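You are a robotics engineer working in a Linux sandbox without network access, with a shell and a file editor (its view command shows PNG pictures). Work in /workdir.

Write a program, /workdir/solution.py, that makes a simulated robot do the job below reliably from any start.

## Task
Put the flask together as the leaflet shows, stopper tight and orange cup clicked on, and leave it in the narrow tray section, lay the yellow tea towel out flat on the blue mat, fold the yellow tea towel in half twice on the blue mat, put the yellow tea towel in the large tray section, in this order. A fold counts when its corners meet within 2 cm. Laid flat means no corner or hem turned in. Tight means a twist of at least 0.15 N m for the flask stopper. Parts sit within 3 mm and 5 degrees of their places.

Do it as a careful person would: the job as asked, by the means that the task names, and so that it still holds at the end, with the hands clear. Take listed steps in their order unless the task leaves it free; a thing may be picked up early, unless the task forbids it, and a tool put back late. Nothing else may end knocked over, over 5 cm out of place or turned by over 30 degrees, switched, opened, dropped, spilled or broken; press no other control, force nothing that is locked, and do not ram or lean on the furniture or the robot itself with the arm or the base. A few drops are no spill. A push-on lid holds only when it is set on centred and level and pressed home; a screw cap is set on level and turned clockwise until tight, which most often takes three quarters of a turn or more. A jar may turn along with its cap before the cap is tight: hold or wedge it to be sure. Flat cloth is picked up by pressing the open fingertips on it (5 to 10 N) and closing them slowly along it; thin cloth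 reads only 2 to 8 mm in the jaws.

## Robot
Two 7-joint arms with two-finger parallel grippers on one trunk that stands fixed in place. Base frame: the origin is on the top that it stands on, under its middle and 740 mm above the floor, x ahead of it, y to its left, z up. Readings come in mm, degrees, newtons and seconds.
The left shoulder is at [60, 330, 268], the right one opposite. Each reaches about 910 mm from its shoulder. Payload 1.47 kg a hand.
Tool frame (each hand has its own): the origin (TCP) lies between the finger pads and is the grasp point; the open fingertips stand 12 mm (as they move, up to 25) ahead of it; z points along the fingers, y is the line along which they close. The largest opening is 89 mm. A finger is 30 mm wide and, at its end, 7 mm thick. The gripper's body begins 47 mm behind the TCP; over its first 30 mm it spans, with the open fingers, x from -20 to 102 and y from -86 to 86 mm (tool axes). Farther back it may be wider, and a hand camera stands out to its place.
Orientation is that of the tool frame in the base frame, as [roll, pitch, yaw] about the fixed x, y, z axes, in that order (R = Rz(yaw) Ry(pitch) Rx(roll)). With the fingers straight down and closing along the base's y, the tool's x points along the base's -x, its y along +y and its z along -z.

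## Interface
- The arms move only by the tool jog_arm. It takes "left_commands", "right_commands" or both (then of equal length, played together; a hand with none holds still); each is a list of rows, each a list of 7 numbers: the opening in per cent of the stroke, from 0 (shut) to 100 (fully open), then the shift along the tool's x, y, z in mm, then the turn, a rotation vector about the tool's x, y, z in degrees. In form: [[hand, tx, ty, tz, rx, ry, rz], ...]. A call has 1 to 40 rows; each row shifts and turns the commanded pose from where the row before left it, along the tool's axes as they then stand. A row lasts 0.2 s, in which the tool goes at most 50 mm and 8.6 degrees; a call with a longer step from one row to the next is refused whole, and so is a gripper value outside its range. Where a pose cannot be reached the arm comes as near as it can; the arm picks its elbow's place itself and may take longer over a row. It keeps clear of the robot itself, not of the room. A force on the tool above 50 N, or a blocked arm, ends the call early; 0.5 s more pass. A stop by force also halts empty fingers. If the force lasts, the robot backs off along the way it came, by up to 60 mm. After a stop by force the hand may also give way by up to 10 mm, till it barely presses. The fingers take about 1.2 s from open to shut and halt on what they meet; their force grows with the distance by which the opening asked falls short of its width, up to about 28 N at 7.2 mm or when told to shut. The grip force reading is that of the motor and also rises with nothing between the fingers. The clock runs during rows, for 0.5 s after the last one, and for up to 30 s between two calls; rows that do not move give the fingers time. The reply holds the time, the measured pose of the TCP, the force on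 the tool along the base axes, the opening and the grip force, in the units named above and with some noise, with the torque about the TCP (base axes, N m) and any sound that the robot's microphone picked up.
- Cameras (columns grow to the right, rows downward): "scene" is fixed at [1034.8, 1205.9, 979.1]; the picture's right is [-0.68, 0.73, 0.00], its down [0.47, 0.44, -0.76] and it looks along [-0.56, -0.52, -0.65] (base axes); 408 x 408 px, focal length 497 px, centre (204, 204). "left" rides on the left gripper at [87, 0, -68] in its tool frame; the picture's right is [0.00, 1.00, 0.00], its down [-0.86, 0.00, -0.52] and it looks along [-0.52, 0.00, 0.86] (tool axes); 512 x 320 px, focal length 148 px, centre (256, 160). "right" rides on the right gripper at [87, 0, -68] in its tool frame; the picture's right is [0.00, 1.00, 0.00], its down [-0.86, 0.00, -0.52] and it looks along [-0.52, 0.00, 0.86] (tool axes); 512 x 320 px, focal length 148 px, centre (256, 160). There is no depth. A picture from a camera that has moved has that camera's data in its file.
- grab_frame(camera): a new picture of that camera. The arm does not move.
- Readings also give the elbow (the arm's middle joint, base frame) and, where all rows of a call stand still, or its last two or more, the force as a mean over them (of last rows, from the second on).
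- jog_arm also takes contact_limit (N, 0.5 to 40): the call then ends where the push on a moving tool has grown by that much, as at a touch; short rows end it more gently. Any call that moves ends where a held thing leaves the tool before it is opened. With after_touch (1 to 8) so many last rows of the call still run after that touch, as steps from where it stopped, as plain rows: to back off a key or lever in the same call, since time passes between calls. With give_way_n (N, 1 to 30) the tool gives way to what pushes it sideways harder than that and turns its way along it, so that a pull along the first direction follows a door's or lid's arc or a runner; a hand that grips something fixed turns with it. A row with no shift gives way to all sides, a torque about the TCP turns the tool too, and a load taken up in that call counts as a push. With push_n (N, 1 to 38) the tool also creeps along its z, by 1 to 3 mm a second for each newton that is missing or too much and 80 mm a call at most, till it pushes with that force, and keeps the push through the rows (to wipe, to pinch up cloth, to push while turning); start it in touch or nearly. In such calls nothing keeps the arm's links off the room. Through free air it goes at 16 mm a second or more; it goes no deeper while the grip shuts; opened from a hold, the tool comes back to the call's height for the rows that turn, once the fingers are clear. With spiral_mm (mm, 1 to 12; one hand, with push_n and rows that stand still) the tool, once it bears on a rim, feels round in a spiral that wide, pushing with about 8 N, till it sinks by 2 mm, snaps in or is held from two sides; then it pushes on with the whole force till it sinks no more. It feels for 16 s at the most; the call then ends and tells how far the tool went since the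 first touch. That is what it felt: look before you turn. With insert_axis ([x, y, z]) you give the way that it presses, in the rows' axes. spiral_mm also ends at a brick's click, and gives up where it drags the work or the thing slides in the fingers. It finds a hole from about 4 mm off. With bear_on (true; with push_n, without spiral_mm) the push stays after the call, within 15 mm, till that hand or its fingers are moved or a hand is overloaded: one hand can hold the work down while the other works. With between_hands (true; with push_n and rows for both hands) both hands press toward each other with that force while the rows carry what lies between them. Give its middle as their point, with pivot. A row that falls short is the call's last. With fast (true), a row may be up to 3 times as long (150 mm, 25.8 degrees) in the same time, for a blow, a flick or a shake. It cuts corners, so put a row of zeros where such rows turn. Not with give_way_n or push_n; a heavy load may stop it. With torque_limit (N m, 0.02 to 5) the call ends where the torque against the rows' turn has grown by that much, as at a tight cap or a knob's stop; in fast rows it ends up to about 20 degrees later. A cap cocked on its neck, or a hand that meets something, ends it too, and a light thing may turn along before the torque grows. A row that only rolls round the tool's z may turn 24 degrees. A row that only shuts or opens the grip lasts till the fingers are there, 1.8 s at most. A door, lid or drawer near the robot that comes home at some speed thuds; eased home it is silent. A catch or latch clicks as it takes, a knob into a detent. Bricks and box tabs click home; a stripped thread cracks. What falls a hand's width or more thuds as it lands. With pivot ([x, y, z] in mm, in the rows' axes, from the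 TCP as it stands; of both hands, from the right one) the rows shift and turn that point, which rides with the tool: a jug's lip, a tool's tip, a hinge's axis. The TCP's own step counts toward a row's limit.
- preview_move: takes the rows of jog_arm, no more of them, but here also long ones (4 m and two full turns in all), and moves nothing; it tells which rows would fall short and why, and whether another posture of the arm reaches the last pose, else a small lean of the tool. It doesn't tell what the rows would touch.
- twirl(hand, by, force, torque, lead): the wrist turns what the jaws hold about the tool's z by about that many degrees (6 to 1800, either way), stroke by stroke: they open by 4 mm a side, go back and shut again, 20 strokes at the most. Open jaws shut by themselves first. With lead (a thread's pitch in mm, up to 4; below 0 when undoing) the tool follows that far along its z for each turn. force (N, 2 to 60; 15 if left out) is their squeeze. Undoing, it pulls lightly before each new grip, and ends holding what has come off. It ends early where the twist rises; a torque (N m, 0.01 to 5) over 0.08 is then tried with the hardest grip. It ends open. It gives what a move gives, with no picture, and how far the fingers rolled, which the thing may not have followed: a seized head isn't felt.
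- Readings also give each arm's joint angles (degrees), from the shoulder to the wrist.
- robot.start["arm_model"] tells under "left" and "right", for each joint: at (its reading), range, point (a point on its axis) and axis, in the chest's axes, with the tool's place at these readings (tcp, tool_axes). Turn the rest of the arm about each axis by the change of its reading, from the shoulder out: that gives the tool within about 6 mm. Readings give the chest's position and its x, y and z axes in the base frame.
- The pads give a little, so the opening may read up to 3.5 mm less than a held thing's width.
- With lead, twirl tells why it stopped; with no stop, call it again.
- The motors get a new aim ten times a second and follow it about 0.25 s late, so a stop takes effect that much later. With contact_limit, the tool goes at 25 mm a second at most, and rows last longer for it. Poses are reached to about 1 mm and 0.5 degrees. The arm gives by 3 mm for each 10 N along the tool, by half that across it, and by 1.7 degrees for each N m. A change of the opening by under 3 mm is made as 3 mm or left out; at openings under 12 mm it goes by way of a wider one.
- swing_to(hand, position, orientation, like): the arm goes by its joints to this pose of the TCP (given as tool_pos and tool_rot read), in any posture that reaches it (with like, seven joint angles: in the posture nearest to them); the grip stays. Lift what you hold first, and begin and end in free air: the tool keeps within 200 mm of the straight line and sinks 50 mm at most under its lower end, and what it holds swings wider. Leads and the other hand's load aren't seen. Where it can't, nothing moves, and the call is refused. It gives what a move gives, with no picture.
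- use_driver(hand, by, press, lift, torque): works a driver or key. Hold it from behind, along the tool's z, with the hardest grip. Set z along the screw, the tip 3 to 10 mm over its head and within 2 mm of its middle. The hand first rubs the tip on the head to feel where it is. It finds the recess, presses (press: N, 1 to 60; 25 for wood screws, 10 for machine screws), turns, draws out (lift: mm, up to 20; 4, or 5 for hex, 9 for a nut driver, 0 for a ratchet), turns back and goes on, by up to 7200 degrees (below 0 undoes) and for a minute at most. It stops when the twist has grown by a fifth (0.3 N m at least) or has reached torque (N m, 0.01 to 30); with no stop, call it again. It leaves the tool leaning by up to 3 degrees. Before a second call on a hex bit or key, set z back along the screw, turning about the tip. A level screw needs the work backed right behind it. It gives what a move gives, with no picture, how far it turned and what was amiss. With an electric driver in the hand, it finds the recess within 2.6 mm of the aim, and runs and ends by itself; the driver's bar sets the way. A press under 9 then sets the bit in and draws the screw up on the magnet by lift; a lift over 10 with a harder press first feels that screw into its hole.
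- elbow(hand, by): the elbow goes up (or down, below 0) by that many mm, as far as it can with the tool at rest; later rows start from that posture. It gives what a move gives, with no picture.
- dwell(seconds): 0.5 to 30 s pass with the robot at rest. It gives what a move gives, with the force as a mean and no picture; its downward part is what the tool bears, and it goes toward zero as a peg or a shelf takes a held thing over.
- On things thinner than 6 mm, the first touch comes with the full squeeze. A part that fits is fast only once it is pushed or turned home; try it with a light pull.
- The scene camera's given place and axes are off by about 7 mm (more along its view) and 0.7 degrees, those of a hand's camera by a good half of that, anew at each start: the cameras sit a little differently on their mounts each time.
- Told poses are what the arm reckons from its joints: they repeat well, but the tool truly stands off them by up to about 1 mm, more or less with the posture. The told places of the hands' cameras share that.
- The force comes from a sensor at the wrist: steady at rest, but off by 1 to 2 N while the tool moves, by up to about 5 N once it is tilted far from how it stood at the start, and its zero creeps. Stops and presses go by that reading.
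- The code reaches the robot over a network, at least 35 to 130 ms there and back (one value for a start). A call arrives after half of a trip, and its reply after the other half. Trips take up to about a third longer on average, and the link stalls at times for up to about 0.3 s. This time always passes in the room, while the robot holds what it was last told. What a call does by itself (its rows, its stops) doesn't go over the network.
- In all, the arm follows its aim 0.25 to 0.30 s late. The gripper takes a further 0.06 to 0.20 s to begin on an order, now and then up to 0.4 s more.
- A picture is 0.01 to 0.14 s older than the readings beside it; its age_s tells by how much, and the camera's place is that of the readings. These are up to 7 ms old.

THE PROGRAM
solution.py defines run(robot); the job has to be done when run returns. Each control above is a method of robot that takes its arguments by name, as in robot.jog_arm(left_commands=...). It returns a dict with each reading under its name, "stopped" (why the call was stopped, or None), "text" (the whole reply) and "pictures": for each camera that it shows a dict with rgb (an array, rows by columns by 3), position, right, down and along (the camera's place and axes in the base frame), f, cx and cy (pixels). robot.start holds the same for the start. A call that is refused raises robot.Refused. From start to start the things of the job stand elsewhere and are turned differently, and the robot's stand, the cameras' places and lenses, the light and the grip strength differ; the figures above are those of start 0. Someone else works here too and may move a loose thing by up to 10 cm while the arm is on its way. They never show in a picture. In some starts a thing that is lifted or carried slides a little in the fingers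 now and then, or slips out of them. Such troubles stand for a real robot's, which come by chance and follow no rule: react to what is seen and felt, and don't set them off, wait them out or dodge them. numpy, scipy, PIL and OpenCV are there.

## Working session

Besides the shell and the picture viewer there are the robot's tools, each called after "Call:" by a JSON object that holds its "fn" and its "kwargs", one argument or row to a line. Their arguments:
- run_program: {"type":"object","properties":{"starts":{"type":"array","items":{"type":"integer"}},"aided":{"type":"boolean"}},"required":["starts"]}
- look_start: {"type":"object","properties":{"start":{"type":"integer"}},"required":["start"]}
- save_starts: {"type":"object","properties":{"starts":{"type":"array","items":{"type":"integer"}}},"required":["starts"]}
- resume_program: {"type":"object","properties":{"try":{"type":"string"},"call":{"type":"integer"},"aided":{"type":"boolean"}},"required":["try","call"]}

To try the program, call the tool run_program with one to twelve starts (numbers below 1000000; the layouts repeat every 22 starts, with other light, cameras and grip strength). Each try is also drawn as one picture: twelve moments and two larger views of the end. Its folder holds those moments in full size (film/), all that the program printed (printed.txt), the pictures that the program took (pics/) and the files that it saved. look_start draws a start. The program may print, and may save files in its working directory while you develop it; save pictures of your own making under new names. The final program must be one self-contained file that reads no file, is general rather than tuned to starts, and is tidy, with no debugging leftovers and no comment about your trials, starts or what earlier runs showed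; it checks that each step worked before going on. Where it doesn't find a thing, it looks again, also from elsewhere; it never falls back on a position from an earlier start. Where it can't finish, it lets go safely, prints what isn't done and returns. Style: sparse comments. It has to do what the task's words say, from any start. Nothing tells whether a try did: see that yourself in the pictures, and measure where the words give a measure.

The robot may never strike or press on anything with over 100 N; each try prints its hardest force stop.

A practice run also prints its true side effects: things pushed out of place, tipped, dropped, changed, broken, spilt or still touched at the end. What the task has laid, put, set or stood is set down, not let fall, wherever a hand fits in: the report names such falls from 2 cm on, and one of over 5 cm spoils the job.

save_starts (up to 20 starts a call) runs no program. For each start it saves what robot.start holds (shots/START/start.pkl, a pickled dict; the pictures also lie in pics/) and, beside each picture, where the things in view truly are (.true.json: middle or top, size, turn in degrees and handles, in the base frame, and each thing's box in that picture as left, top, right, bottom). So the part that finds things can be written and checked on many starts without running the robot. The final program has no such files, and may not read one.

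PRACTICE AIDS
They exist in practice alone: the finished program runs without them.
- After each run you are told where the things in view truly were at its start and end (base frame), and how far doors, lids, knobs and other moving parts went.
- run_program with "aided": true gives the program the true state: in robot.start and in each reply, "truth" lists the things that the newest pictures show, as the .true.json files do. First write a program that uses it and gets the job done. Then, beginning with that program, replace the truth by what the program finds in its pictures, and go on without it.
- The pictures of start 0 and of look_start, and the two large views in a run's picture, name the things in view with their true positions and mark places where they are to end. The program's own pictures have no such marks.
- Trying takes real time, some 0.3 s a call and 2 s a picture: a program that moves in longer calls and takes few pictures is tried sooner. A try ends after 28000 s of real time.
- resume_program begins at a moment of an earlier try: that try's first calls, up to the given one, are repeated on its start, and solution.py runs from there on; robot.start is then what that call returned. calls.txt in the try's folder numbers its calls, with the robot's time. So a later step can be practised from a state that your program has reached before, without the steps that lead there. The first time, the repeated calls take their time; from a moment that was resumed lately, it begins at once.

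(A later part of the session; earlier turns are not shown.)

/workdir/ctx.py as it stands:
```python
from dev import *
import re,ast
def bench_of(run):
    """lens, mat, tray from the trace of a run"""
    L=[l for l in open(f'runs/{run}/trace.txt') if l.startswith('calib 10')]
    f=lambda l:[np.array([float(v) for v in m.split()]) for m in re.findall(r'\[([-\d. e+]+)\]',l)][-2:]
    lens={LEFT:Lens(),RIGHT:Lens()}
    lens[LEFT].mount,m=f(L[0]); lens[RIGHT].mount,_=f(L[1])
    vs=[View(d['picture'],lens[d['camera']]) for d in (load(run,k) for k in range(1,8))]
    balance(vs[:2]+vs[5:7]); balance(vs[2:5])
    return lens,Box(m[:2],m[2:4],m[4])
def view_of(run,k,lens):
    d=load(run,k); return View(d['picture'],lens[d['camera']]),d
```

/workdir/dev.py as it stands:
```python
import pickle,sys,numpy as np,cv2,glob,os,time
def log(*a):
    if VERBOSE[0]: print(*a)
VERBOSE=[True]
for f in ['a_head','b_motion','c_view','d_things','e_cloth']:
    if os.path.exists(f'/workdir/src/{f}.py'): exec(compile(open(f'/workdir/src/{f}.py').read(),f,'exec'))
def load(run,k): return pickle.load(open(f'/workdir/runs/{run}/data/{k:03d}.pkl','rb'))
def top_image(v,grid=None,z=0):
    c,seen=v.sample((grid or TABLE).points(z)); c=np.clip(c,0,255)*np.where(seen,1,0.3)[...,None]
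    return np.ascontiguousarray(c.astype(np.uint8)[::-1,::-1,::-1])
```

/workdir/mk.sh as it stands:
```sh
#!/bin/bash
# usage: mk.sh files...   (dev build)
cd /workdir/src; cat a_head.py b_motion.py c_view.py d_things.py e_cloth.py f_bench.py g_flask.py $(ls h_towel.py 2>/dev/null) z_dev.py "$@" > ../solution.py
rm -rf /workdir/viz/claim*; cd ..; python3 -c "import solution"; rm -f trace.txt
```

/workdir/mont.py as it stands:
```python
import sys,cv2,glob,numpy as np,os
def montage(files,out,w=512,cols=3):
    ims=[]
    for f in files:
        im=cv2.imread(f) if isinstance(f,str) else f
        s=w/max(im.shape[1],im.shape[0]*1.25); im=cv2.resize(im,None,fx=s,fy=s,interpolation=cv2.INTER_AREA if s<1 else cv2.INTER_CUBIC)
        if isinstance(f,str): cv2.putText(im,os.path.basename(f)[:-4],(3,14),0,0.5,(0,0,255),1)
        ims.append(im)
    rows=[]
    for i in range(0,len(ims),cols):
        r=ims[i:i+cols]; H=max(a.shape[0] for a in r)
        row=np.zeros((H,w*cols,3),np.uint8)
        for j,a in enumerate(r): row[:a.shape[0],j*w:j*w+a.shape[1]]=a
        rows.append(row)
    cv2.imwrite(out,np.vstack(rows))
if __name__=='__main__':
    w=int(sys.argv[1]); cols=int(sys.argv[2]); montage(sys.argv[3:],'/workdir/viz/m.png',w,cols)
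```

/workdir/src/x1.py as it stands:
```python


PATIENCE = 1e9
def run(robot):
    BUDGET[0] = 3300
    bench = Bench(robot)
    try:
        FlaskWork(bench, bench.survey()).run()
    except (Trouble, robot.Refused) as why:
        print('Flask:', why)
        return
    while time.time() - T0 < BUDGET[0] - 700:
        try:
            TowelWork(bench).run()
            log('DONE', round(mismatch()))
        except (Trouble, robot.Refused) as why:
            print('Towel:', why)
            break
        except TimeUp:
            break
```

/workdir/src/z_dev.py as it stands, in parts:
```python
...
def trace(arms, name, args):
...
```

```bash
cd /workdir; cat > t_lay.py <<'E'
import re,sys,glob,ast,numpy as np
for f in sorted(glob.glob('runs/%s_start*/trace.txt'%sys.argv[1])):
    L=open(f).read().split('\n')
    my=[float(x) for x in re.findall(r'[-\d.e+]+',[l for l in L if l.startswith('calib 10')][1].split('] [')[-1])][1]
    for i,l in enumerate(L):
        if l.startswith('LAY -1'):
            pin=[x for x in L[:i] if x.startswith('pinch')][-1]
            j=next((j for j in range(i,len(L)) if 'TOWEL' in L[j]),None)
            if j is None: continue
            c=np.array(ast.literal_eval(re.search(r'\[\[.*?\]\]',L[j]).group()))
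            far=c[np.argsort(c[:,0])[2:]]; near=c[np.argsort(c[:,0])[:2]]
            far=far[np.argsort(far[:,1])]; near=near[np.argsort(near[:,1])]
            rel=[x for x in L[i:j] if 'jog_arm' in x]
            k=next(n for n,x in enumerate(rel) if re.search(r'w(39|40)\.',x))
            print(f[-12:-10], 'far', far[:,0], (far[:,1].mean()-my-8).round(), 'near', near[:,0], (near[:,1].mean()-my-8).round(), re.findall(r"c\d@\d+",pin), re.findall(r' w[\d.]+ g\d+',rel[k-1]), re.findall(r'F\[[^,]*,([^,]*)',rel[k-1]), re.findall(r'r\[-?1\d\d,(-?\d+)',rel[k-1]), my)
E
python3 t_lay.py 059
```

```text
69 far [418 420] 17.0 near [148 150] -3.0 ['c1@22', 'c2@21'] [' w2.8 g13', ' w2.4 g29'] ['-0.1', '-0.5'] ['8', '0'] 327.9
69 far [389 369] 51.0 near [113  90] 21.0 ['c1@24', 'c2@19'] [' w3.2 g3', ' w2.4 g20'] ['-0.7', '0.5'] ['8', '0'] 327.9
69 far [371 335] 64.0 near [129  85] 24.0 ['c1@25', 'c2@24'] [' w2.4 g28', ' w2.4 g28'] ['-0.5', '0.8'] ['8', '0'] 327.9
69 far [435 416] 18.0 near [142 144] 1.0 ['c3@15', 'c0@23'] [' w2.8 g28', ' w2.8 g9'] ['-0.9', '0.0'] ['8', '0'] 327.9
70 far [380 424] -52.0 near [107 133] -10.0 ['c2@21', 'c1@14'] [' w2.9 g12', ' w3.5 g5'] ['-1.0', '1.0'] ['8', '0'] 328.0
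70 far [433 434] -6.0 near [150 140] 5.0 ['c2@25', 'c1@5'] [' w2.3 g28', ' w9.9 g28'] ['-1.3', '1.2'] ['8', '0'] 328.0
70 far [428 420] -0.0 near [148 140] 8.0 ['c2@26', 'c1@5'] [' w2.3 g28', ' w9.6 g28'] ['-1.6', '2.2'] ['8', '0'] 328.0
70 far [362 382] -72.0 near [ 89 144] -24.0 ['c0@25', 'c3@24'] [' w2.9 g28', ' w2.3 g28'] ['-1.0', '1.7'] ['8', '0'] 328.0
70 far [430 393] -3.0 near [150 144] 10.0 ['c0@24', 'c3@23'] [' w3.5 g4', ' w2.3 g28'] ['-1.1', '1.9'] ['8', '0'] 328.0
71 far [430 433] 3.0 near [167 138] -0.0 ['c2@26', 'c1@23'] [' w2.5 g28', ' w2.5 g28'] ['-1.5', '1.1'] ['8', '0'] 327.5
71 far [351 424] -76.0 near [ 80 145] -24.0 ['c0@18', 'c3@25'] [' w2.2 g28', ' w8.3 g28'] ['-1.0', '1.2'] ['8', '0'] 327.5
71 far [421 409] 2.0 near [154 138] -2.0 ['c0@16', 'c3@24'] [' w2.5 g28', ' w3.2 g3'] ['-1.6', '1.3'] ['8', '0'] 327.5
72 far [439 452] -11.0 near [146 157] -2.0 ['c2@21', 'c1@21'] [' w1.6 g28', ' w11.1 g16'] ['-0.7', '0.0'] ['0', '0'] 327.5
72 far [413 364] 61.0 near [132  84] 19.0 ['c1@23', 'c2@23'] [' w2.4 g28', ' w2.4 g25'] ['-1.2', '0.7'] ['8', '0'] 327.5
72 far [405 367] 50.0 near [140  89] 22.0 ['c1@23', 'c2@24'] [' w2.4 g28', ' w2.4 g27'] ['-1.4', '0.5'] ['8', '0'] 327.5
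73 far [456 454] 26.0 near [166 160] 19.0 ['c2@63', 'c1@28'] [' w2.0 g27', ' w2.3 g27'] ['-1.8', '2.0'] ['24', '0'] 236.2
73 far [411 446] 9.0 near [127 200] 17.0 ['c1@49', 'c2@27'] [' w3.2 g7', ' w3.6 g8'] ['-0.5', '1.3'] ['24', '0'] 236.2
73 far [443 436] 7.0 near [158 157] 2.0 ['c1@16', 'c2@18'] [' w2.3 g28', ' w6.8 g22'] ['0.9', '0.0'] ['24', '0'] 236.2
73 far [435 441] -1.0 near [160 153] -1.0 ['c1@12', 'c2@23'] [' w2.0 g21', ' w3.2 g11'] ['0.2', '0.4'] ['24', '0'] 236.2
74 far [433 432] 3.0 near [138 139] -3.0 ['c3@25', 'c0@23'] [' w2.5 g28', ' w2.5 g28'] ['-1.1', '1.1'] ['8', '0'] 328.5
74 far [418 409] 13.0 near [147 126] -6.0 ['c1@9', 'c2@22'] [' w2.8 g28', ' w2.8 g11'] ['-1.1', '1.0'] ['8', '0'] 328.5
74 far [418 430] -4.0 near [146 139] 2.0 ['c1@16', 'c2@20'] [' w1.9 g21', ' w2.5 g28'] ['-1.0', '1.2'] ['0', '0'] 328.5
75 far [433 434] -1.0 near [167 139] 0.0 ['c2@26', 'c1@22'] [' w2.9 g5', ' w2.3 g28'] ['-1.0', '0.5'] ['8', '0'] 327.3
75 far [431 431] -0.0 near [140 137] -4.0 ['c0@26', 'c3@25'] [' w2.3 g28', ' w2.3 g27'] ['-1.0', '1.5'] ['7', '0'] 327.3
75 far [404 444] -27.0 near [118 151] -5.0 ['c1@18', 'c2@19'] [' w2.1 g28', ' w2.3 g25'] ['0.0', '0.6'] ['8', '0'] 327.3
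76 far [416 375] 50.0 near [132 104] 22.0 ['c2@24', 'c1@23'] [' w2.4 g28', ' w2.8 g4'] ['-1.1', '1.4'] ['16', '0'] 276.9
76 far [415 378] 49.0 near [130 107] 25.0 ['c2@23', 'c1@24'] [' w2.4 g28', ' w2.8 g4'] ['-1.7', '2.1'] ['15', '0'] 276.9
76 far [427 425] 3.0 near [140 142] 1.0 ['c2@24', 'c1@25'] [' w2.4 g28', ' w2.4 g28'] ['-0.7', '0.9'] ['16', '0'] 276.9
77 far [397 377] 33.0 near [132 105] 19.0 ['c2@25', 'c1@27'] [' w2.3 g28', ' w2.3 g28'] ['-0.1', '0.8'] ['8', '0'] 327.7
78 far [388 374] 26.0 near [126 100] 22.0 ['c2@23', 'c1@22'] [' w2.3 g28', ' w2.9 g8'] ['-0.8', '0.8'] ['16', '0'] 276.5
78 far [415 375] 44.0 near [155 103] 22.0 ['c2@22', 'c1@20'] [' w2.3 g28', ' w2.3 g28'] ['-0.8', '1.3'] ['16', '0'] 276.5
78 far [423 430] -7.0 near [154 159] 1.0 ['c2@22', 'c1@20'] [' w2.3 g25', ' w2.3 g28'] ['-0.7', '1.2'] ['16', '0'] 276.5
78 far [421 391] 37.0 near [133 107] 17.0 ['c1@12', 'c2@22'] [' w2.0 g28', ' w2.3 g12'] ['-1.4', '1.5'] ['16', '0'] 276.5
79 far [436 432] 3.0 near [140 141] 1.0 ['c3@26', 'c0@26'] [' w2.4 g22', ' w2.4 g22'] ['-1.2', '0.9'] ['8', '0'] 327.1
79 far [422 423] 1.0 near [152 136] -2.0 ['c3@27', 'c0@25'] [' w2.4 g22', ' w2.4 g22'] ['-0.9', '0.7'] ['8', '0'] 327.1
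```

```bash
cd /workdir; for s in 69 70; do echo == $s; grep -E "STAGE|sheet|TOWEL|DONE|FLAT|note|LAY|PIC" runs/059_start$s/trace.txt | cut -c1-150 | awk '/LAY -1/{f=1} f' | grep -v "^  PIC" | head -48; done; cat show.py
```

```text
== 69
LAY -1
   TOWEL [[420, 563, 2], [150, 545, 2], [148, 120, 13], [418, 143, 11]] 0.98 16.0 d [271, 520, 425, 420, 483, 271]
note tug
   TOWEL [[460, 564, 2], [167, 557, 2], [172, 127, 13], [442, 142, 11]] 1.0 13.0 d [293, 523, 430, 422, 498, 270]
   TOWEL [[460, 564, 2], [167, 557, 2], [172, 127, 13], [442, 142, 11]] 1.0 13.0 d [293, 523, 430, 422, 498, 270]
sheet [313. 345.] w 285 296 l 436 440 flaps 0.47 gaps [5, 1, 15, -1] diag [525, 510]
note iron (1, -1)
   TOWEL [[460, 564, 2], [167, 557, 2], [172, 127, 13], [446, 138, 18]] 1.0 18.0 d [293, 523, 430, 426, 503, 274]
   TOWEL [[460, 564, 2], [167, 557, 2], [172, 127, 13], [446, 138, 18]] 1.0 18.0 d [293, 523, 430, 426, 503, 274]
sheet [313. 344.] w 286 296 l 437 440 flaps 0.49 gaps [5, 2, 13, -1] diag [526, 511]
   TOWEL [[460, 564, 2], [167, 557, 2], [172, 127, 13], [446, 138, 18]] 1.0 18.0 d [293, 523, 430, 426, 503, 274]
LAY 1
   TOWEL [[495, 547, 1], [212, 533, 2], [241, 101, 13], [492, 143, 10]] 0.92 29.0 d [283, 513, 433, 404, 480, 254]
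LAY -1
   TOWEL [[369, 598, 2], [90, 570, 3], [113, 144, 2], [389, 176, 12]] 0.96 17.0 d [280, 521, 427, 422, 495, 278]
note tug
   TOWEL [[417, 600, 1], [126, 574, 3], [158, 143, 11], [433, 176, 14]] 1.0 14.0 d [292, 525, 432, 424, 503, 277]
   TOWEL [[417, 600, 1], [126, 574, 3], [158, 143, 11], [433, 176, 14]] 1.0 14.0 d [292, 525, 432, 424, 503, 277]
sheet [286. 372.] w 292 298 l 438 444 flaps 0.47 gaps [3, 2, 13, 0] diag [529, 514]
note iron (1, -1)
   TOWEL [[417, 600, 1], [126, 574, 3], [158, 143, 11], [438, 172, 17]] 1.0 17.0 d [292, 525, 432, 429, 509, 281]
   TOWEL [[417, 600, 1], [126, 574, 3], [158, 143, 11], [438, 172, 17]] 1.0 17.0 d [292, 525, 432, 429, 509, 281]
sheet [286. 371.] w 294 299 l 438 443 flaps 0.49 gaps [2, 2, 12, 1] diag [528, 515]
   TOWEL [[417, 600, 1], [126, 574, 3], [158, 143, 11], [438, 172, 17]] 1.0 17.0 d [292, 525, 432, 429, 509, 281]
LAY 1
   TOWEL [[493, 545, 1], [211, 536, 2], [228, 102, 6], [489, 141, 8]] 0.92 28.0 d [282, 516, 434, 404, 483, 264]
LAY -1
   TOWEL [[335, 610, 1], [85, 573, 2], [129, 146, 2], [371, 189, 13]] 0.93 18.0 d [253, 508, 429, 423, 479, 246]
LAY 1
   TOWEL [[505, 542, 0], [219, 537, 4], [224, 102, 2], [484, 127, 14]] 0.94 28.0 d [286, 522, 435, 416, 488, 261]
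note shake [2.8]
   TOWEL [[370, 235, 4], [517, 387, -101], [226, 410, 8], [211, 597, 11]] 0.49 36.0 d [211, 227, 292, 395, 371, 188]
note shake [2.4]
   TOWEL [[210, 553, 2], [198, 522, 2], [435, 293, 23], [433, 276, 19]] 0.34 41.0 d [33, 344, 330, 356, 340, 17]
note shake [2.0]
   TOWEL [[397, 313, 2], [421, 208, 2], [279, 474, 13], [197, 623, 25]] 0.46 56.0 d [108, 200, 302, 369, 472, 170]
   TOWEL [[436, 264, 2], [233, 102, 5], [405, 479, 2], [200, 588, 13]] 0.54 31.0 d [260, 217, 414, 401, 487, 232]
LAY 1
note shake [2.8, 2.8]
   TOWEL [[235, 122, 5], [501, 128, 1], [495, 553, 1], [237, 546, 13]] 0.92 20.0 d [266, 503, 425, 424, 494, 258]
LAY -1
   TOWEL [[142, 129, 2], [435, 135, 2], [416, 572, 7], [144, 545, 12]] 0.97 17.0 d [293, 521, 437, 416, 503, 273]
note tug
   TOWEL [[168, 133, 2], [461, 136, 2], [455, 574, 6], [176, 558, 13]] 1.0 13.0 d [293, 526, 438, 425, 509, 279]
   TOWEL [[168, 133, 2], [461, 136, 2], [455, 574, 6], [176, 558, 13]] 1.0 13.0 d [293, 526, 438, 425, 509, 279]
sheet [311. 353.] w 291 297 l 437 440 flaps 0.58 gaps [2, 11, 1, 2] diag [526, 517]
FLAT
STAGE fold1
== 70
LAY -1
   TOWEL [[380, 69, 2], [107, 123, 17], [133, 530, 7], [424, 498, 2]] 0.99 17.0 d [278, 523, 408, 431, 491, 293]
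note tug
   TOWEL [[424, 68, 2], [152, 121, 17], [168, 528, 5], [461, 500, 2]] 1.0 17.0 d [277, 526, 407, 434, 489, 294]
   TOWEL [[424, 68, 2], [152, 121, 17], [168, 528, 5], [461, 500, 2]] 1.0 17.0 d [277, 526, 407, 434, 489, 294]
sheet [297. 297.] w 272 296 l 421 441 flaps 0.43 gaps [14, 2, 0, 3] diag [503, 526]
note iron (-1, -1)
   TOWEL [[424, 68, 2], [143, 109, 22], [168, 528, 5], [461, 500, 2]] 1.0 22.0 d [284, 526, 420, 434, 504, 294]
   TOWEL [[424, 68, 2], [143, 109, 22], [168, 528, 5], [461, 500, 2]] 1.0 22.0 d [284, 526, 420, 434, 504, 294]
sheet [297. 297.] w 289 296 l 427 441 flaps 0.41 gaps [9, 1, -1, 4] diag [510, 526]
   TOWEL [[424, 68, 2], [143, 109, 22], [168, 528, 5], [461, 500, 2]] 1.0 22.0 d [284, 526, 420, 434, 504, 294]
LAY 1
   TOWEL [[465, 119, 3], [240, 147, 21], [221, 556, 3], [468, 554, 3]] 0.9 21.0 d [227, 501, 409, 435, 467, 247]
LAY -1
   TOWEL [[433, 113, 2], [150, 134, 22], [140, 548, 4], [434, 547, 2]] 0.99 22.0 d [284, 524, 414, 434, 501, 294]
note tug
   TOWEL [[460, 113, 2], [176, 131, 21], [159, 548, 3], [454, 549, 2]] 1.0 21.0 d [285, 529, 417, 436, 502, 295]
   TOWEL [[460, 113, 2], [176, 131, 21], [159, 548, 3], [454, 549, 2]] 1.0 21.0 d [285, 529, 417, 436, 502, 295]
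sheet [311. 331.] w 284 296 l 427 439 flaps 0.43 gaps [13, 0, 1, 2] diag [506, 526]
note iron (-1, -1)
   TOWEL [[460, 113, 2], [175, 129, 22], [159, 548, 3], [454, 549, 2]] 1.0 22.0 d [285, 529, 419, 436, 504, 295]
   TOWEL [[460, 113, 2], [175, 129, 22], [159, 548, 3], [454, 549, 2]] 1.0 22.0 d [285, 529, 419, 436, 504, 295]
sheet [310. 330.] w 288 297 l 429 439 flaps 0.41 gaps [12, 1, 0, 2] diag [508, 526]
   TOWEL [[460, 113, 2], [175, 129, 22], [159, 548, 3], [454, 549, 2]] 1.0 22.0 d [285, 529, 419, 436, 504, 295]
LAY 1
   TOWEL [[500, 120, 1], [235, 145, 20], [215, 554, 3], [480, 549, 1]] 0.96 22.0 d [266, 519, 409, 429, 472, 265]
LAY -1
   TOWEL [[428, 119, 2], [148, 139, 21], [140, 548, 2], [420, 552, 2]] 0.97 21.0 d [281, 517, 409, 433, 495, 280]
note tug
   TOWEL [[465, 120, 2], [181, 138, 20], [163, 550, 7], [457, 555, 2]] 1.0 20.0 d [285, 525, 412, 435, 500, 294]
   TOWEL [[465, 120, 2], [181, 138, 20], [163, 550, 7], [457, 555, 2]] 1.0 20.0 d [285, 525, 412, 435, 500, 294]
sheet [314. 336.] w 286 297 l 426 439 flaps 0.42 gaps [13, 1, 2, 1] diag [507, 523]
note iron (-1, -1)
   TOWEL [[465, 120, 2], [180, 135, 23], [163, 550, 7], [457, 555, 2]] 1.0 23.0 d [285, 525, 415, 435, 503, 294]
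   TOWEL [[465, 120, 2], [180, 135, 23], [163, 550, 7], [457, 555, 2]] 1.0 23.0 d [285, 525, 415, 435, 503, 294]
sheet [313. 336.] w 287 297 l 429 439 flaps 0.39 gaps [15, 1, 2, 1] diag [507, 524]
   TOWEL [[465, 120, 2], [180, 135, 23], [163, 550, 7], [457, 555, 2]] 1.0 23.0 d [285, 525, 415, 435, 503, 294]
LAY 1
   TOWEL [[490, 118, 1], [233, 143, 22], [217, 552, 8], [487, 547, 1]] 0.97 22.0 d [258, 513, 409, 429, 477, 270]
note shake [2.9]
   TOWEL [[201, 637, 28], [378, 466, 2], [400, 173, 14], [353, 243, 2]] 0.48 41.0 d [246, 505, 294, 422, 224, 84]
   TOWEL [[229, 604, 11], [337, 390, 20], [216, 90, 2], [408, 254, 13]] 0.43 32.0 d [240, 514, 323, 393, 153, 253]
LAY 1
note shake [2.3, 2.3]
   TOWEL [[475, 546, 12], [470, 311, 5], [228, 109, 14], [484, 124, 1]] 0.54 29.0 d [235, 502, 315, 422, 188, 256]
note shake [3.2]
   TOWEL [[205, 631, 40], [338, 438, 2], [385, 183, 20], [315, 301, 2]] 0.33 45.0 d [234, 483, 259, 348, 139, 137]
   TOWEL [[227, 596, 1], [350, 410, 18], [213, 86, 29], [394, 259, 6]] 0.46 30.0 d [223, 510, 352, 376, 157, 250]
import sys
from dev import *
from mont import montage
# usage: show.py W COLS run:k[:x0,y0,x1,y1] ...
ims=[]
for a in sys.argv[3:]:
    p=a.split(':'); 
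    for k in p[1].split(','):
        d=load(p[0],int(k)); im=d['picture']['rgb'][...,::-1]
        if len(p)>2: x0,y0,x1,y1=map(int,p[2].split(',')); im=im[y0:y1,x0:x1]
        elif d['camera']=='scene': im=im[110:300,20:300]
        else: im=im[:200,110:410]
        ims.append(np.ascontiguousarray(im))
montage(ims,'viz/m.png',int(sys.argv[1]),int(sys.argv[2]))
```

```bash
cd /workdir; grep -E "PIC|sheet|note iron" runs/059_start69/trace.txt | sed -n 25,60p | tr '\n' ' ' | cut -c1-1500; echo; grep -E "PIC|sheet|note iron" runs/059_start70/trace.txt | sed -n 25,60p | tr '\n' ' '| cut -c1-1500
```

```text
  PIC 25 left call 168   PIC 26 left call 170   PIC 27 left call 179   PIC 28 right call 193   PIC 29 right call 217   PIC 30 right call 234   PIC 31 right call 251   PIC 32 right call 268   PIC 33 right call 285   PIC 34 left call 303   PIC 35 left call 324   PIC 36 left call 347   PIC 37 left call 360   PIC 38 left call 362   PIC 39 left call 364   PIC 40 left call 366   PIC 41 left call 368 sheet [313. 345.] w 285 296 l 436 440 flaps 0.47 gaps [5, 1, 15, -1] diag [525, 510] note iron (1, -1)   PIC 42 left call 376   PIC 43 left call 378   PIC 44 left call 380   PIC 45 left call 382   PIC 46 left call 384 sheet [313. 344.] w 286 296 l 437 440 flaps 0.49 gaps [5, 2, 13, -1] diag [526, 511]   PIC 47 left call 386   PIC 48 left call 407   PIC 49 left call 430   PIC 50 left call 443   PIC 51 left call 445   PIC 52 left call 447   PIC 53 left call 449   PIC 54 left call 451 sheet [286. 372.] w 292 298 l 438 444 flaps 0.47 gaps [3, 2, 13, 0] diag [529, 514] note iron (1, -1)   PIC 55 left call 459 

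  PIC 25 left call 173   PIC 26 left call 175   PIC 27 left call 184   PIC 28 right call 198   PIC 29 left call 216   PIC 30 left call 238   PIC 31 left call 261   PIC 32 left call 274   PIC 33 left call 276   PIC 34 left call 278   PIC 35 left call 280   PIC 36 left call 282 sheet [297. 297.] w 272 296 l 421 441 flaps 0.43 gaps [14, 2, 0, 3] diag [503, 526] note iron (-1, -1)   PIC 37 left call 290   PIC 38 left call 292   PIC 39 left call 294   PIC 40 left call 296   PIC 41 left call 298 sheet [297. 297.] w 289 296 l 427 441 flaps 0.41 gaps [9, 1, -1, 4] diag [510, 526]   PIC 42 left call 300   PIC 43 left call 321   PIC 44 left call 344   PIC 45 left call 357   PIC 46 left call 359   PIC 47 left call 361   PIC 48 left call 363   PIC 49 left call 365 sheet [311. 331.] w 284 296 l 427 439 flaps 0.43 gaps [13, 0, 1, 2] diag [506, 526] note iron (-1, -1)   PIC 50 left call 373   PIC 51 left call 375   PIC 52 left call 377   PIC 53 left call 379   PIC 54 left call 381 sheet [310. 330.] w 288 297 l 429 439 flaps 0.41 gaps [12, 1, 0, 2] diag [508, 526] 
```

```bash
cd /workdir; python3 show.py 450 3 059_start69:41,46,54:170,40,340,170 059_start70:35,40,48:170,40,340,170
```

```text
(no output)
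```

View /workdir/viz/m.png

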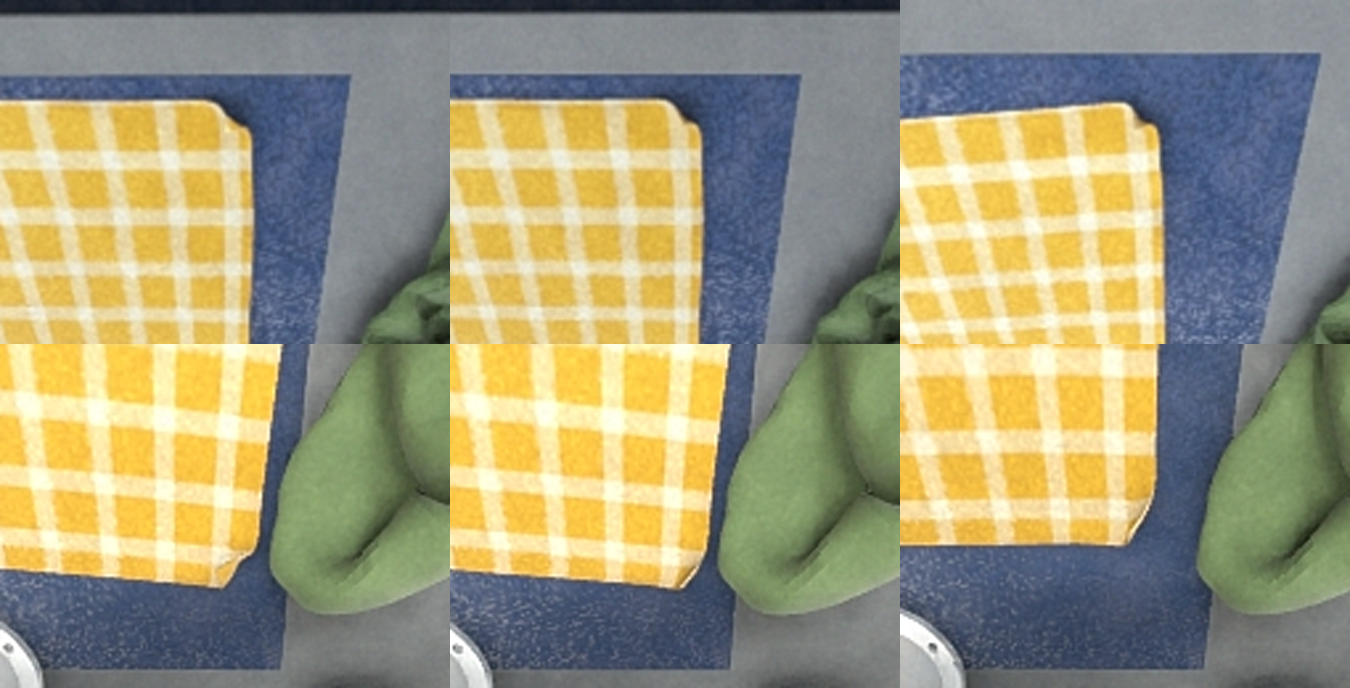

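```bash
cd /workdir; grep -H "slipped" runs/0[3-6]*/trace.txt | cut -c1-140; grep -H "Flask:" runs/0[3-6]*/printed.txt | cut -c1-140; grep -H "grasp failed" runs/0[3-6]*/trace.txt | cut -c1-100;  grep -l "set on strainer" runs/0[3-6]*/trace.txt | wc -l
```

```text
runs/035_start15/trace.txt:slipped stopper [460.9 520.9 196.2]
runs/045_start22/trace.txt:slipped flask [432.9 202.4 214.3]
runs/045_start27/trace.txt:slipped white cup [420.  521.4 201.6]
runs/047_start34/trace.txt:slipped orange cup [306.  555.4 216.7]
runs/047_start42/trace.txt:slipped flask body [145.2 659.6 186.3]
runs/052_start49/trace.txt:slipped orange cup [328.9 593.2 214.1]
runs/052_start52/trace.txt:slipped flask body [435.2 200.6 143.2]
runs/056_start62/trace.txt:slipped flask body [115.4 645.4 167.9]
runs/056_start62/trace.txt:slipped white cup [429.2 479.7 103. ]
runs/056_start64/trace.txt:slipped white cup [434.3 251.9 201.2]
runs/056_start64/trace.txt:slipped flask [435.3 202.7 195.7]
runs/056_start64/trace.txt:slipped flask [479.6 299.9 194.9]
runs/059_start71/trace.txt:slipped orange cup [337.7 562.4 107.9]
runs/059_start72/trace.txt:slipped flask body [123.2 655.4 166.9]
runs/059_start73/trace.txt:slipped stopper [440.4 467.4  99.9]
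runs/059_start73/trace.txt:slipped stopper [406.2 234.4  99.8]
runs/059_start80/trace.txt:slipped strainer [430.2 282.7 200.2]
runs/045_start22/printed.txt:Flask: the flask does not stand in the narrow section
runs/045_start28/printed.txt:Flask: the strainer could not be gripped
runs/052_start49/printed.txt:Flask: the orange cup was not found
runs/056_start58/printed.txt:Flask: the tray is partly hidden
runs/059_start80/printed.txt:Flask: the strainer was not found
runs/035_start15/trace.txt:grasp failed white cup
runs/035_start19/trace.txt:grasp failed strainer
runs/035_start20/trace.txt:grasp failed stopper
runs/035_start21/trace.txt:grasp failed white cup
runs/045_start27/trace.txt:grasp failed orange cup
runs/045_start28/trace.txt:grasp failed strainer
runs/045_start28/trace.txt:grasp failed strainer
runs/045_start28/trace.txt:grasp failed strainer
runs/045_start28/trace.txt:grasp failed strainer
runs/045_start30/trace.txt:grasp failed white cup
runs/047_start37/trace.txt:grasp failed strainer
runs/047_start42/trace.txt:grasp failed strainer
runs/052_start49/trace.txt:grasp failed strainer
runs/052_start51/trace.txt:grasp failed strainer
runs/052_start52/trace.txt:grasp failed strainer
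runs/052_start53/trace.txt:grasp failed strainer
runs/052_start54/trace.txt:grasp failed stopper
runs/052_start55/trace.txt:grasp failed strainer
runs/056_start64/trace.txt:grasp failed white cup
runs/059_start75/trace.txt:grasp failed strainer
66
```

```bash
cd /workdir; grep -hE "slid|slip|left the tool|leaves" runs/0[3-6]*/trace.txt | grep -v "^slipped" | sed -E 's/.*\] \[/[/' | cut -c1-200 | sort | uniq -c | sort -rn | head -30; cat runs/059_start80/printed.txt | tail -30 | cut -c1-300; ls runs/059_start80
```

```text
     33 ['stopped in row 3 (left hand): the held thing left the tool; the commanded pose is now the measured one']
      6 ['stopped in row 4 (left hand): the held thing left the tool; the commanded pose is now the measured one']
      6 ['stopped (left hand): the held thing left the tool; the commanded pose is now the measured one']
      5 ['stopped in row 1 (left hand): the held thing left the tool; the commanded pose is now the measured one']
      4 ['stopped in row 2 (left hand): the held thing left the tool; the commanded pose is now the measured one']
      4 ['heard: thud', 'stopped (left hand): the held thing left the tool; the commanded pose is now the measured one']
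      3 ['stopped in row 6 (left hand): the held thing left the tool; the commanded pose is now the measured one']
      2 ['stopped in row 3 (right hand): the held thing left the tool; the commanded pose is now the measured one']
      2 ['stopped in row 13 (left hand): the held thing left the tool; the commanded pose is now the measured one']
      1 ['stopped in row 7 (left hand): the held thing left the tool; the commanded pose is now the measured one']
      1 ['stopped in row 4 (right hand): the held thing left the tool; the commanded pose is now the measured one']
      1 ['heard: thud', 'stopped in row 6 (left hand): the held thing left the tool; the commanded pose is now the measured one']
      1 ['heard: thud', 'stopped in row 4 (left hand): the held thing left the tool; the commanded pose is now the measured one']
      1 ['heard: pop', 'stopped in row 2 (left hand): the held thing left the tool; the commanded pose is now the measured one']
Flask: the strainer was not found
calls.txt
data
film
film.png
pics
printed.txt
solution.py
trace.txt
```

```bash
cd /workdir; grep -E "STAGE|sheet|TOWEL|note|VARIANT|^pinch|PIC" runs/060_start2/trace.txt | cut -c1-170 | head -50; python3 - <<'E'
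from ctx import *
b=bench_of('011_start2'); print(b.tray.centre,b.tray.yaw)
E
```

```text
VARIANT 0 14:40:14
  PIC 1 left call 2
   TOWEL [[444, 554, 11], [438, 547, 21], [438, 555, 7], [442, 553, 9]] 0.26 23.0 d [9, 6, 8, 2, 7, 4]
  PIC 2 left call 4
   TOWEL [[444, 554, 11], [438, 547, 21], [438, 555, 7], [442, 553, 9]] 0.26 23.0 d [9, 6, 8, 2, 7, 4]
sheet [370. 446.] w 144 150 l 215 218 flaps 0.48 gaps [3, -3, 1, 0] diag [256, 262]
VARIANT tilt
pinch [('left', array([388., 491.,  24.]), 6.8, 'c1@75')]
  PIC 3 left call 13
note hang 6.8 [389.  405.6 235.7]
   TOWEL [[444, 414, 254], [436, 418, 261], [419, 428, 244], [438, 417, 250]] 0.07 273.0 d [9, 29, 20, 7, 2, 22]
  PIC 4 left call 17
note before 5.3 [349.3 792.   27.7]
   TOWEL [[342, 739, 48], [344, 750, 62], [364, 755, 45], [349, 743, 45]] 0.22 67.0 d [11, 27, 21, 8, 9, 19]
  PIC 5 left call 19
note open 40.0 [366.4 790.4  38.5]
   TOWEL [[397, 738, 12], [395, 739, 21], [406, 745, 9], [399, 739, 9]] 0.25 33.0 d [2, 11, 13, 2, 4, 9]
  PIC 6 left call 23
   TOWEL [[416, 735, 13], [417, 735, 24], [418, 747, 7], [416, 737, 11]] 0.25 30.0 d [1, 12, 12, 2, 2, 10]
sheet [316. 810.] w 146 152 l 214 218 flaps 0.30 gaps [2, 0, 1, 3] diag [255, 258]
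note dragged [245.5 817.8   9.6] [2.1 0.  5.5]
  PIC 7 left call 34
   TOWEL [[397, 736, 9], [396, 738, 16], [402, 745, 7], [397, 738, 7]] 0.26 21.0 d [2, 10, 9, 2, 1, 9]
sheet [294. 813.] w 147 151 l 214 219 flaps 0.23 gaps [2, 1, 3, 0] diag [258, 256]
VARIANT rim
pinch [('left', array([340., 807.,  36.]), 1.5, 'c2@87')]
  PIC 8 left call 43
note hang 1.5 [254.9 813.1 235.1]
   TOWEL [[241, 802, 54], [283, 755, 232], [399, 745, 8], [395, 738, 8]] 0.23 241.0 d [63, 168, 116, 167, 113, 8]
  PIC 9 left call 47
note before 1.5 [391.7 788.8  40.4]
   TOWEL [[238, 790, 18], [413, 731, 22], [400, 745, 7], [396, 738, 8]] 0.26 70.0 d [185, 168, 19, 166, 18, 8]
  PIC 10 left call 52
   TOWEL [[235, 794, 15], [411, 734, 7], [400, 745, 7], [396, 739, 7]] 0.26 63.0 d [186, 172, 16, 170, 16, 7]
sheet [304. 819.] w 154 168 l 205 223 flaps 0.43 gaps [1, 7, -5, 2] diag [255, 266]
note dragged [245.8 818.1   9.7] [2.2 0.  5.4]
  PIC 11 left call 63
   TOWEL [[199, 794, 28], [360, 741, 7], [349, 749, 7], [345, 742, 7]] 0.23 55.0 d [169, 157, 14, 155, 15, 8]
sheet [256. 826.] w 135 179 l 82 232 flaps 0.55 gaps [5, -9, -16, -4] diag [256, 283]Traceback (most recent call last):
  File "<stdin>", line 2, in <module>
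AttributeError: 'tuple' object has no attribute 'tray'
```

```bash
cd /workdir; cat t_tr.py ctx.py; ./mk.sh x1.py; time python3 t_tr.py 2>&1 | tail -70
```

```text
from ctx import *
from mont import montage
ims=[]
L={69:[82,83,84,85],71:[51,52,92,93],72:[67,68,69,70,71],74:[46,47,48,49,87,88,89,90,91],75:[51,52],76:[60,61,62],78:[67,68,69,70,71],79:[65,66,67]}
for st,ks in L.items():
    run='059_start%d'%st
    lens,mat=bench_of(run)
    for k in ks:
        v,d=view_of(run,k,lens); t=d['truth']['yellow tea towel']; c=np.array(t['own_corners'])
        z=13 if c[0,1]>640 else 8
        rough=Heap(v,mat,z).box
        s=Sheet([v],rough,z)
        mm=max(dist(a[:2],b[:2]) for a in c for b in c)
        print(st,k,'tray' if z==13 else 'mat ','w %d %d l %d %d flaps %.2f gaps %s'%(*s.spans[0],*s.spans[1],s.flaps,[round(s.gap(q)) for q in CORNERS]),'mm',round(mm),'top',t['top_z'],s.is_packet(c[0]), c.round().astype(int).tolist())
        if z==13:
            g=Grid(rough.centre - rough.size / 2 - 45, rough.centre + rough.size / 2 + 45, 1.0)
            im=np.clip(v.sample(g.points(13))[0],0,255).astype(np.uint8)[...,::-1].copy()
            im=cv2.resize(im,None,fx=2,fy=2)
            for p in s.outline: cv2.circle(im,tuple((2*(p-g.low))[::-1].astype(int).tolist()),1,(0,0,255))
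            for q,col in zip(c,[(255,0,0),(0,255,0),(255,0,255),(255,255,0)]):
                p=v.on_plane(v.project(q),13)[:2]; cv2.circle(im,tuple((2*(p-g.low))[::-1].astype(int).tolist()),5,col,-1)
            cv2.putText(im,f'{st}:{k} {round(mm)}',(10,40),0,1.3,(255,255,255),3)
            ims.append(cv2.resize(im,(400,490)))
n=8
while len(ims)%n: ims.append(ims[0]*0)
cv2.imwrite('viz/m.png',cv2.resize(np.vstack([np.hstack(ims[i:i+n]) for i in range(0,len(ims),n)]),None,fx=0.6,fy=0.6,interpolation=cv2.INTER_AREA))
from dev import *
import re,ast
def bench_of(run):
    """lens, mat, tray from the trace of a run"""
    L=[l for l in open(f'runs/{run}/trace.txt') if l.startswith('calib 10')]
    f=lambda l:[np.array([float(v) for v in m.split()]) for m in re.findall(r'\[([-\d. e+]+)\]',l)][-2:]
    lens={LEFT:Lens(),RIGHT:Lens()}
    lens[LEFT].mount,m=f(L[0]); lens[RIGHT].mount,_=f(L[1])
    vs=[View(d['picture'],lens[d['camera']]) for d in (load(run,k) for k in range(1,8))]
    balance(vs[:2]+vs[5:7]); balance(vs[2:5])
    return lens,Box(m[:2],m[2:4],m[4])
def view_of(run,k,lens):
    d=load(run,k); return View(d['picture'],lens[d['camera']]),d
69 82 mat  w 147 153 l 222 226 flaps 0.41 gaps [-2, -3, 0, 0] mm 8 top 17.0 True [[437, 555, 16], [441, 559, 12], [443, 553, 7], [441, 551, 2]]
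69 83 tray w 141 155 l 209 226 flaps 0.30 gaps [3, -2, 2, -2] mm 21 top 32.0 True [[417, 750, 20], [418, 748, 8], [406, 743, 11], [422, 757, 7]]
69 84 tray w 144 154 l 212 226 flaps 0.30 gaps [3, -2, 1, -1] mm 19 top 27.0 True [[419, 747, 17], [420, 745, 8], [408, 743, 9], [422, 756, 7]]
69 85 tray w 148 154 l 217 226 flaps 0.21 gaps [3, -2, 1, 0] mm 12 top 26.0 True [[425, 750, 19], [426, 746, 11], [414, 745, 12], [424, 751, 7]]
71 51 mat  w 146 152 l 215 217 flaps 0.26 gaps [2, -1, 1, 5] mm 9 top 16.0 True [[440, 551, 5], [442, 544, 12], [440, 553, 2], [441, 551, 4]]
71 52 tray w 142 156 l 182 214 flaps 0.25 gaps [1, 0, -5, -13] mm 9 top 51.0 False [[434, 745, 15], [435, 752, 24], [428, 749, 7], [427, 747, 9]]
71 92 mat  w 145 155 l 220 224 flaps 0.26 gaps [-4, 1, 1, 6] mm 16 top 21.0 True [[441, 554, 2], [444, 552, 2], [435, 565, 2], [435, 564, 10]]
71 93 tray w 148 161 l 190 211 flaps 0.26 gaps [2, -1, -6, -4] mm 26 top 39.0 False [[415, 745, 7], [439, 754, 7], [423, 747, 11], [431, 747, 18]]
72 67 mat  w 146 153 l 222 227 flaps 0.28 gaps [-1, -1, 1, 1] mm 10 top 18.0 True [[440, 560, 10], [440, 553, 10], [441, 555, 2], [442, 550, 3]]
72 68 tray w 150 155 l 212 222 flaps 0.35 gaps [2, 0, 0, 2] mm 28 top 36.0 True [[429, 747, 18], [425, 751, 26], [401, 752, 7], [410, 753, 7]]
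72 69 tray w 150 154 l 214 223 flaps 0.29 gaps [3, -1, 1, 3] mm 32 top 33.0 True [[433, 746, 12], [430, 748, 15], [402, 752, 7], [409, 754, 7]]
72 70 tray w 147 157 l 219 226 flaps 0.34 gaps [4, -2, 8, 7] mm 34 top 30.0 True [[453, 746, 8], [451, 748, 12], [420, 753, 7], [427, 756, 7]]
72 71 tray w 150 157 l 220 228 flaps 0.31 gaps [4, -2, 3, 12] mm 29 top 31.0 True [[454, 747, 7], [454, 749, 29], [426, 756, 7], [432, 758, 7]]
74 46 mat  w 148 157 l 211 222 flaps 0.29 gaps [-1, -1, 1, 5] mm 35 top 24.0 True [[453, 548, 10], [421, 562, 7], [443, 546, 7], [438, 548, 5]]
74 47 tray w 150 158 l 202 217 flaps 0.27 gaps [1, 6, 3, -6] mm 27 top 34.0 False [[412, 756, 29], [421, 781, 17], [422, 765, 23], [421, 765, 12]]
74 48 tray w 149 156 l 212 221 flaps 0.42 gaps [1, 3, 5, -2] mm 35 top 28.0 True [[427, 757, 8], [440, 789, 8], [432, 766, 10], [433, 765, 8]]
74 49 tray w 148 155 l 211 221 flaps 0.29 gaps [1, 1, 5, 0] mm 33 top 28.0 True [[441, 758, 14], [444, 791, 7], [443, 768, 12], [444, 780, 8]]
74 87 mat  w 145 153 l 215 217 flaps 0.33 gaps [0, -1, 0, 2] mm 5 top 16.0 True [[441, 554, 8], [442, 553, 2], [437, 552, 13], [438, 554, 12]]
74 88 tray w 145 152 l 203 216 flaps 0.29 gaps [3, -2, -3, 0] mm 21 top 28.0 True [[406, 746, 9], [390, 743, 7], [406, 754, 15], [408, 753, 13]]
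74 89 tray w 144 152 l 202 217 flaps 0.29 gaps [3, -3, -2, 1] mm 20 top 29.0 True [[406, 746, 10], [389, 744, 7], [407, 753, 15], [407, 752, 13]]
74 90 tray w 145 157 l 211 218 flaps 0.30 gaps [1, -2, -2, -2] mm 25 top 27.0 True [[420, 750, 10], [404, 747, 7], [421, 765, 16], [421, 756, 16]]
74 91 tray w 146 161 l 214 218 flaps 0.30 gaps [1, -1, -1, -1] mm 24 top 21.0 False [[425, 754, 10], [409, 750, 7], [426, 767, 16], [426, 760, 16]]
75 51 mat  w 144 151 l 220 222 flaps 0.24 gaps [1, -3, 1, 3] mm 7 top 17.0 True [[440, 559, 6], [439, 552, 9], [441, 555, 2], [444, 553, 3]]
75 52 tray w 144 164 l 197 233 flaps 0.30 gaps [1, 1, -10, -4] mm 15 top 29.0 False [[411, 759, 7], [411, 761, 9], [397, 758, 9], [397, 756, 10]]
76 60 mat  w 146 154 l 216 218 flaps 0.23 gaps [1, -1, 0, 2] mm 6 top 15.0 True [[437, 502, 5], [439, 497, 12], [440, 503, 2], [442, 501, 3]]
76 61 tray w 146 165 l 209 231 flaps 0.32 gaps [1, -3, -22, -3] mm 25 top 41.0 False [[398, 699, 21], [390, 691, 36], [415, 693, 7], [405, 694, 10]]
76 62 tray w 143 155 l 212 226 flaps 0.26 gaps [1, -3, 7, 7] mm 12 top 29.0 True [[416, 702, 12], [413, 697, 20], [424, 702, 7], [424, 694, 7]]
78 67 mat  w 146 155 l 220 225 flaps 0.26 gaps [1, -3, 1, 1] mm 9 top 17.0 True [[439, 508, 10], [438, 501, 10], [440, 505, 3], [444, 500, 4]]
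78 68 tray w 147 157 l 206 212 flaps 0.29 gaps [1, 0, -7, 6] mm 19 top 28.0 True [[400, 711, 11], [399, 714, 12], [382, 705, 7], [385, 705, 9]]
78 69 tray w 147 163 l 206 214 flaps 0.28 gaps [0, 0, -21, 4] mm 19 top 28.0 False [[399, 710, 11], [398, 712, 12], [381, 703, 7], [384, 703, 9]]
78 70 tray w 147 168 l 203 219 flaps 0.31 gaps [0, 0, -9, 1] mm 23 top 29.0 False [[413, 714, 10], [411, 716, 12], [394, 701, 7], [398, 702, 8]]
78 71 tray w 148 171 l 211 223 flaps 0.25 gaps [2, 1, -8, 1] mm 22 top 21.0 False [[418, 716, 10], [414, 717, 12], [401, 702, 7], [406, 704, 8]]
79 65 mat  w 145 151 l 217 221 flaps 0.25 gaps [-2, 0, 2, -1] mm 10 top 18.0 True [[437, 546, 18], [438, 556, 11], [441, 549, 4], [442, 552, 2]]
79 66 tray w 143 153 l 200 212 flaps 0.24 gaps [1, -1, 3, 0] mm 12 top 33.0 False [[448, 771, 21], [451, 768, 19], [455, 771, 9], [459, 776, 7]]
79 67 tray w 145 153 l 209 216 flaps 0.26 gaps [1, 0, 4, -1] mm 7 top 27.0 True [[461, 774, 12], [463, 773, 10], [462, 772, 8], [460, 779, 7]]
real	0m4.328s
user	0m3.991s
sys	0m0.468s
```

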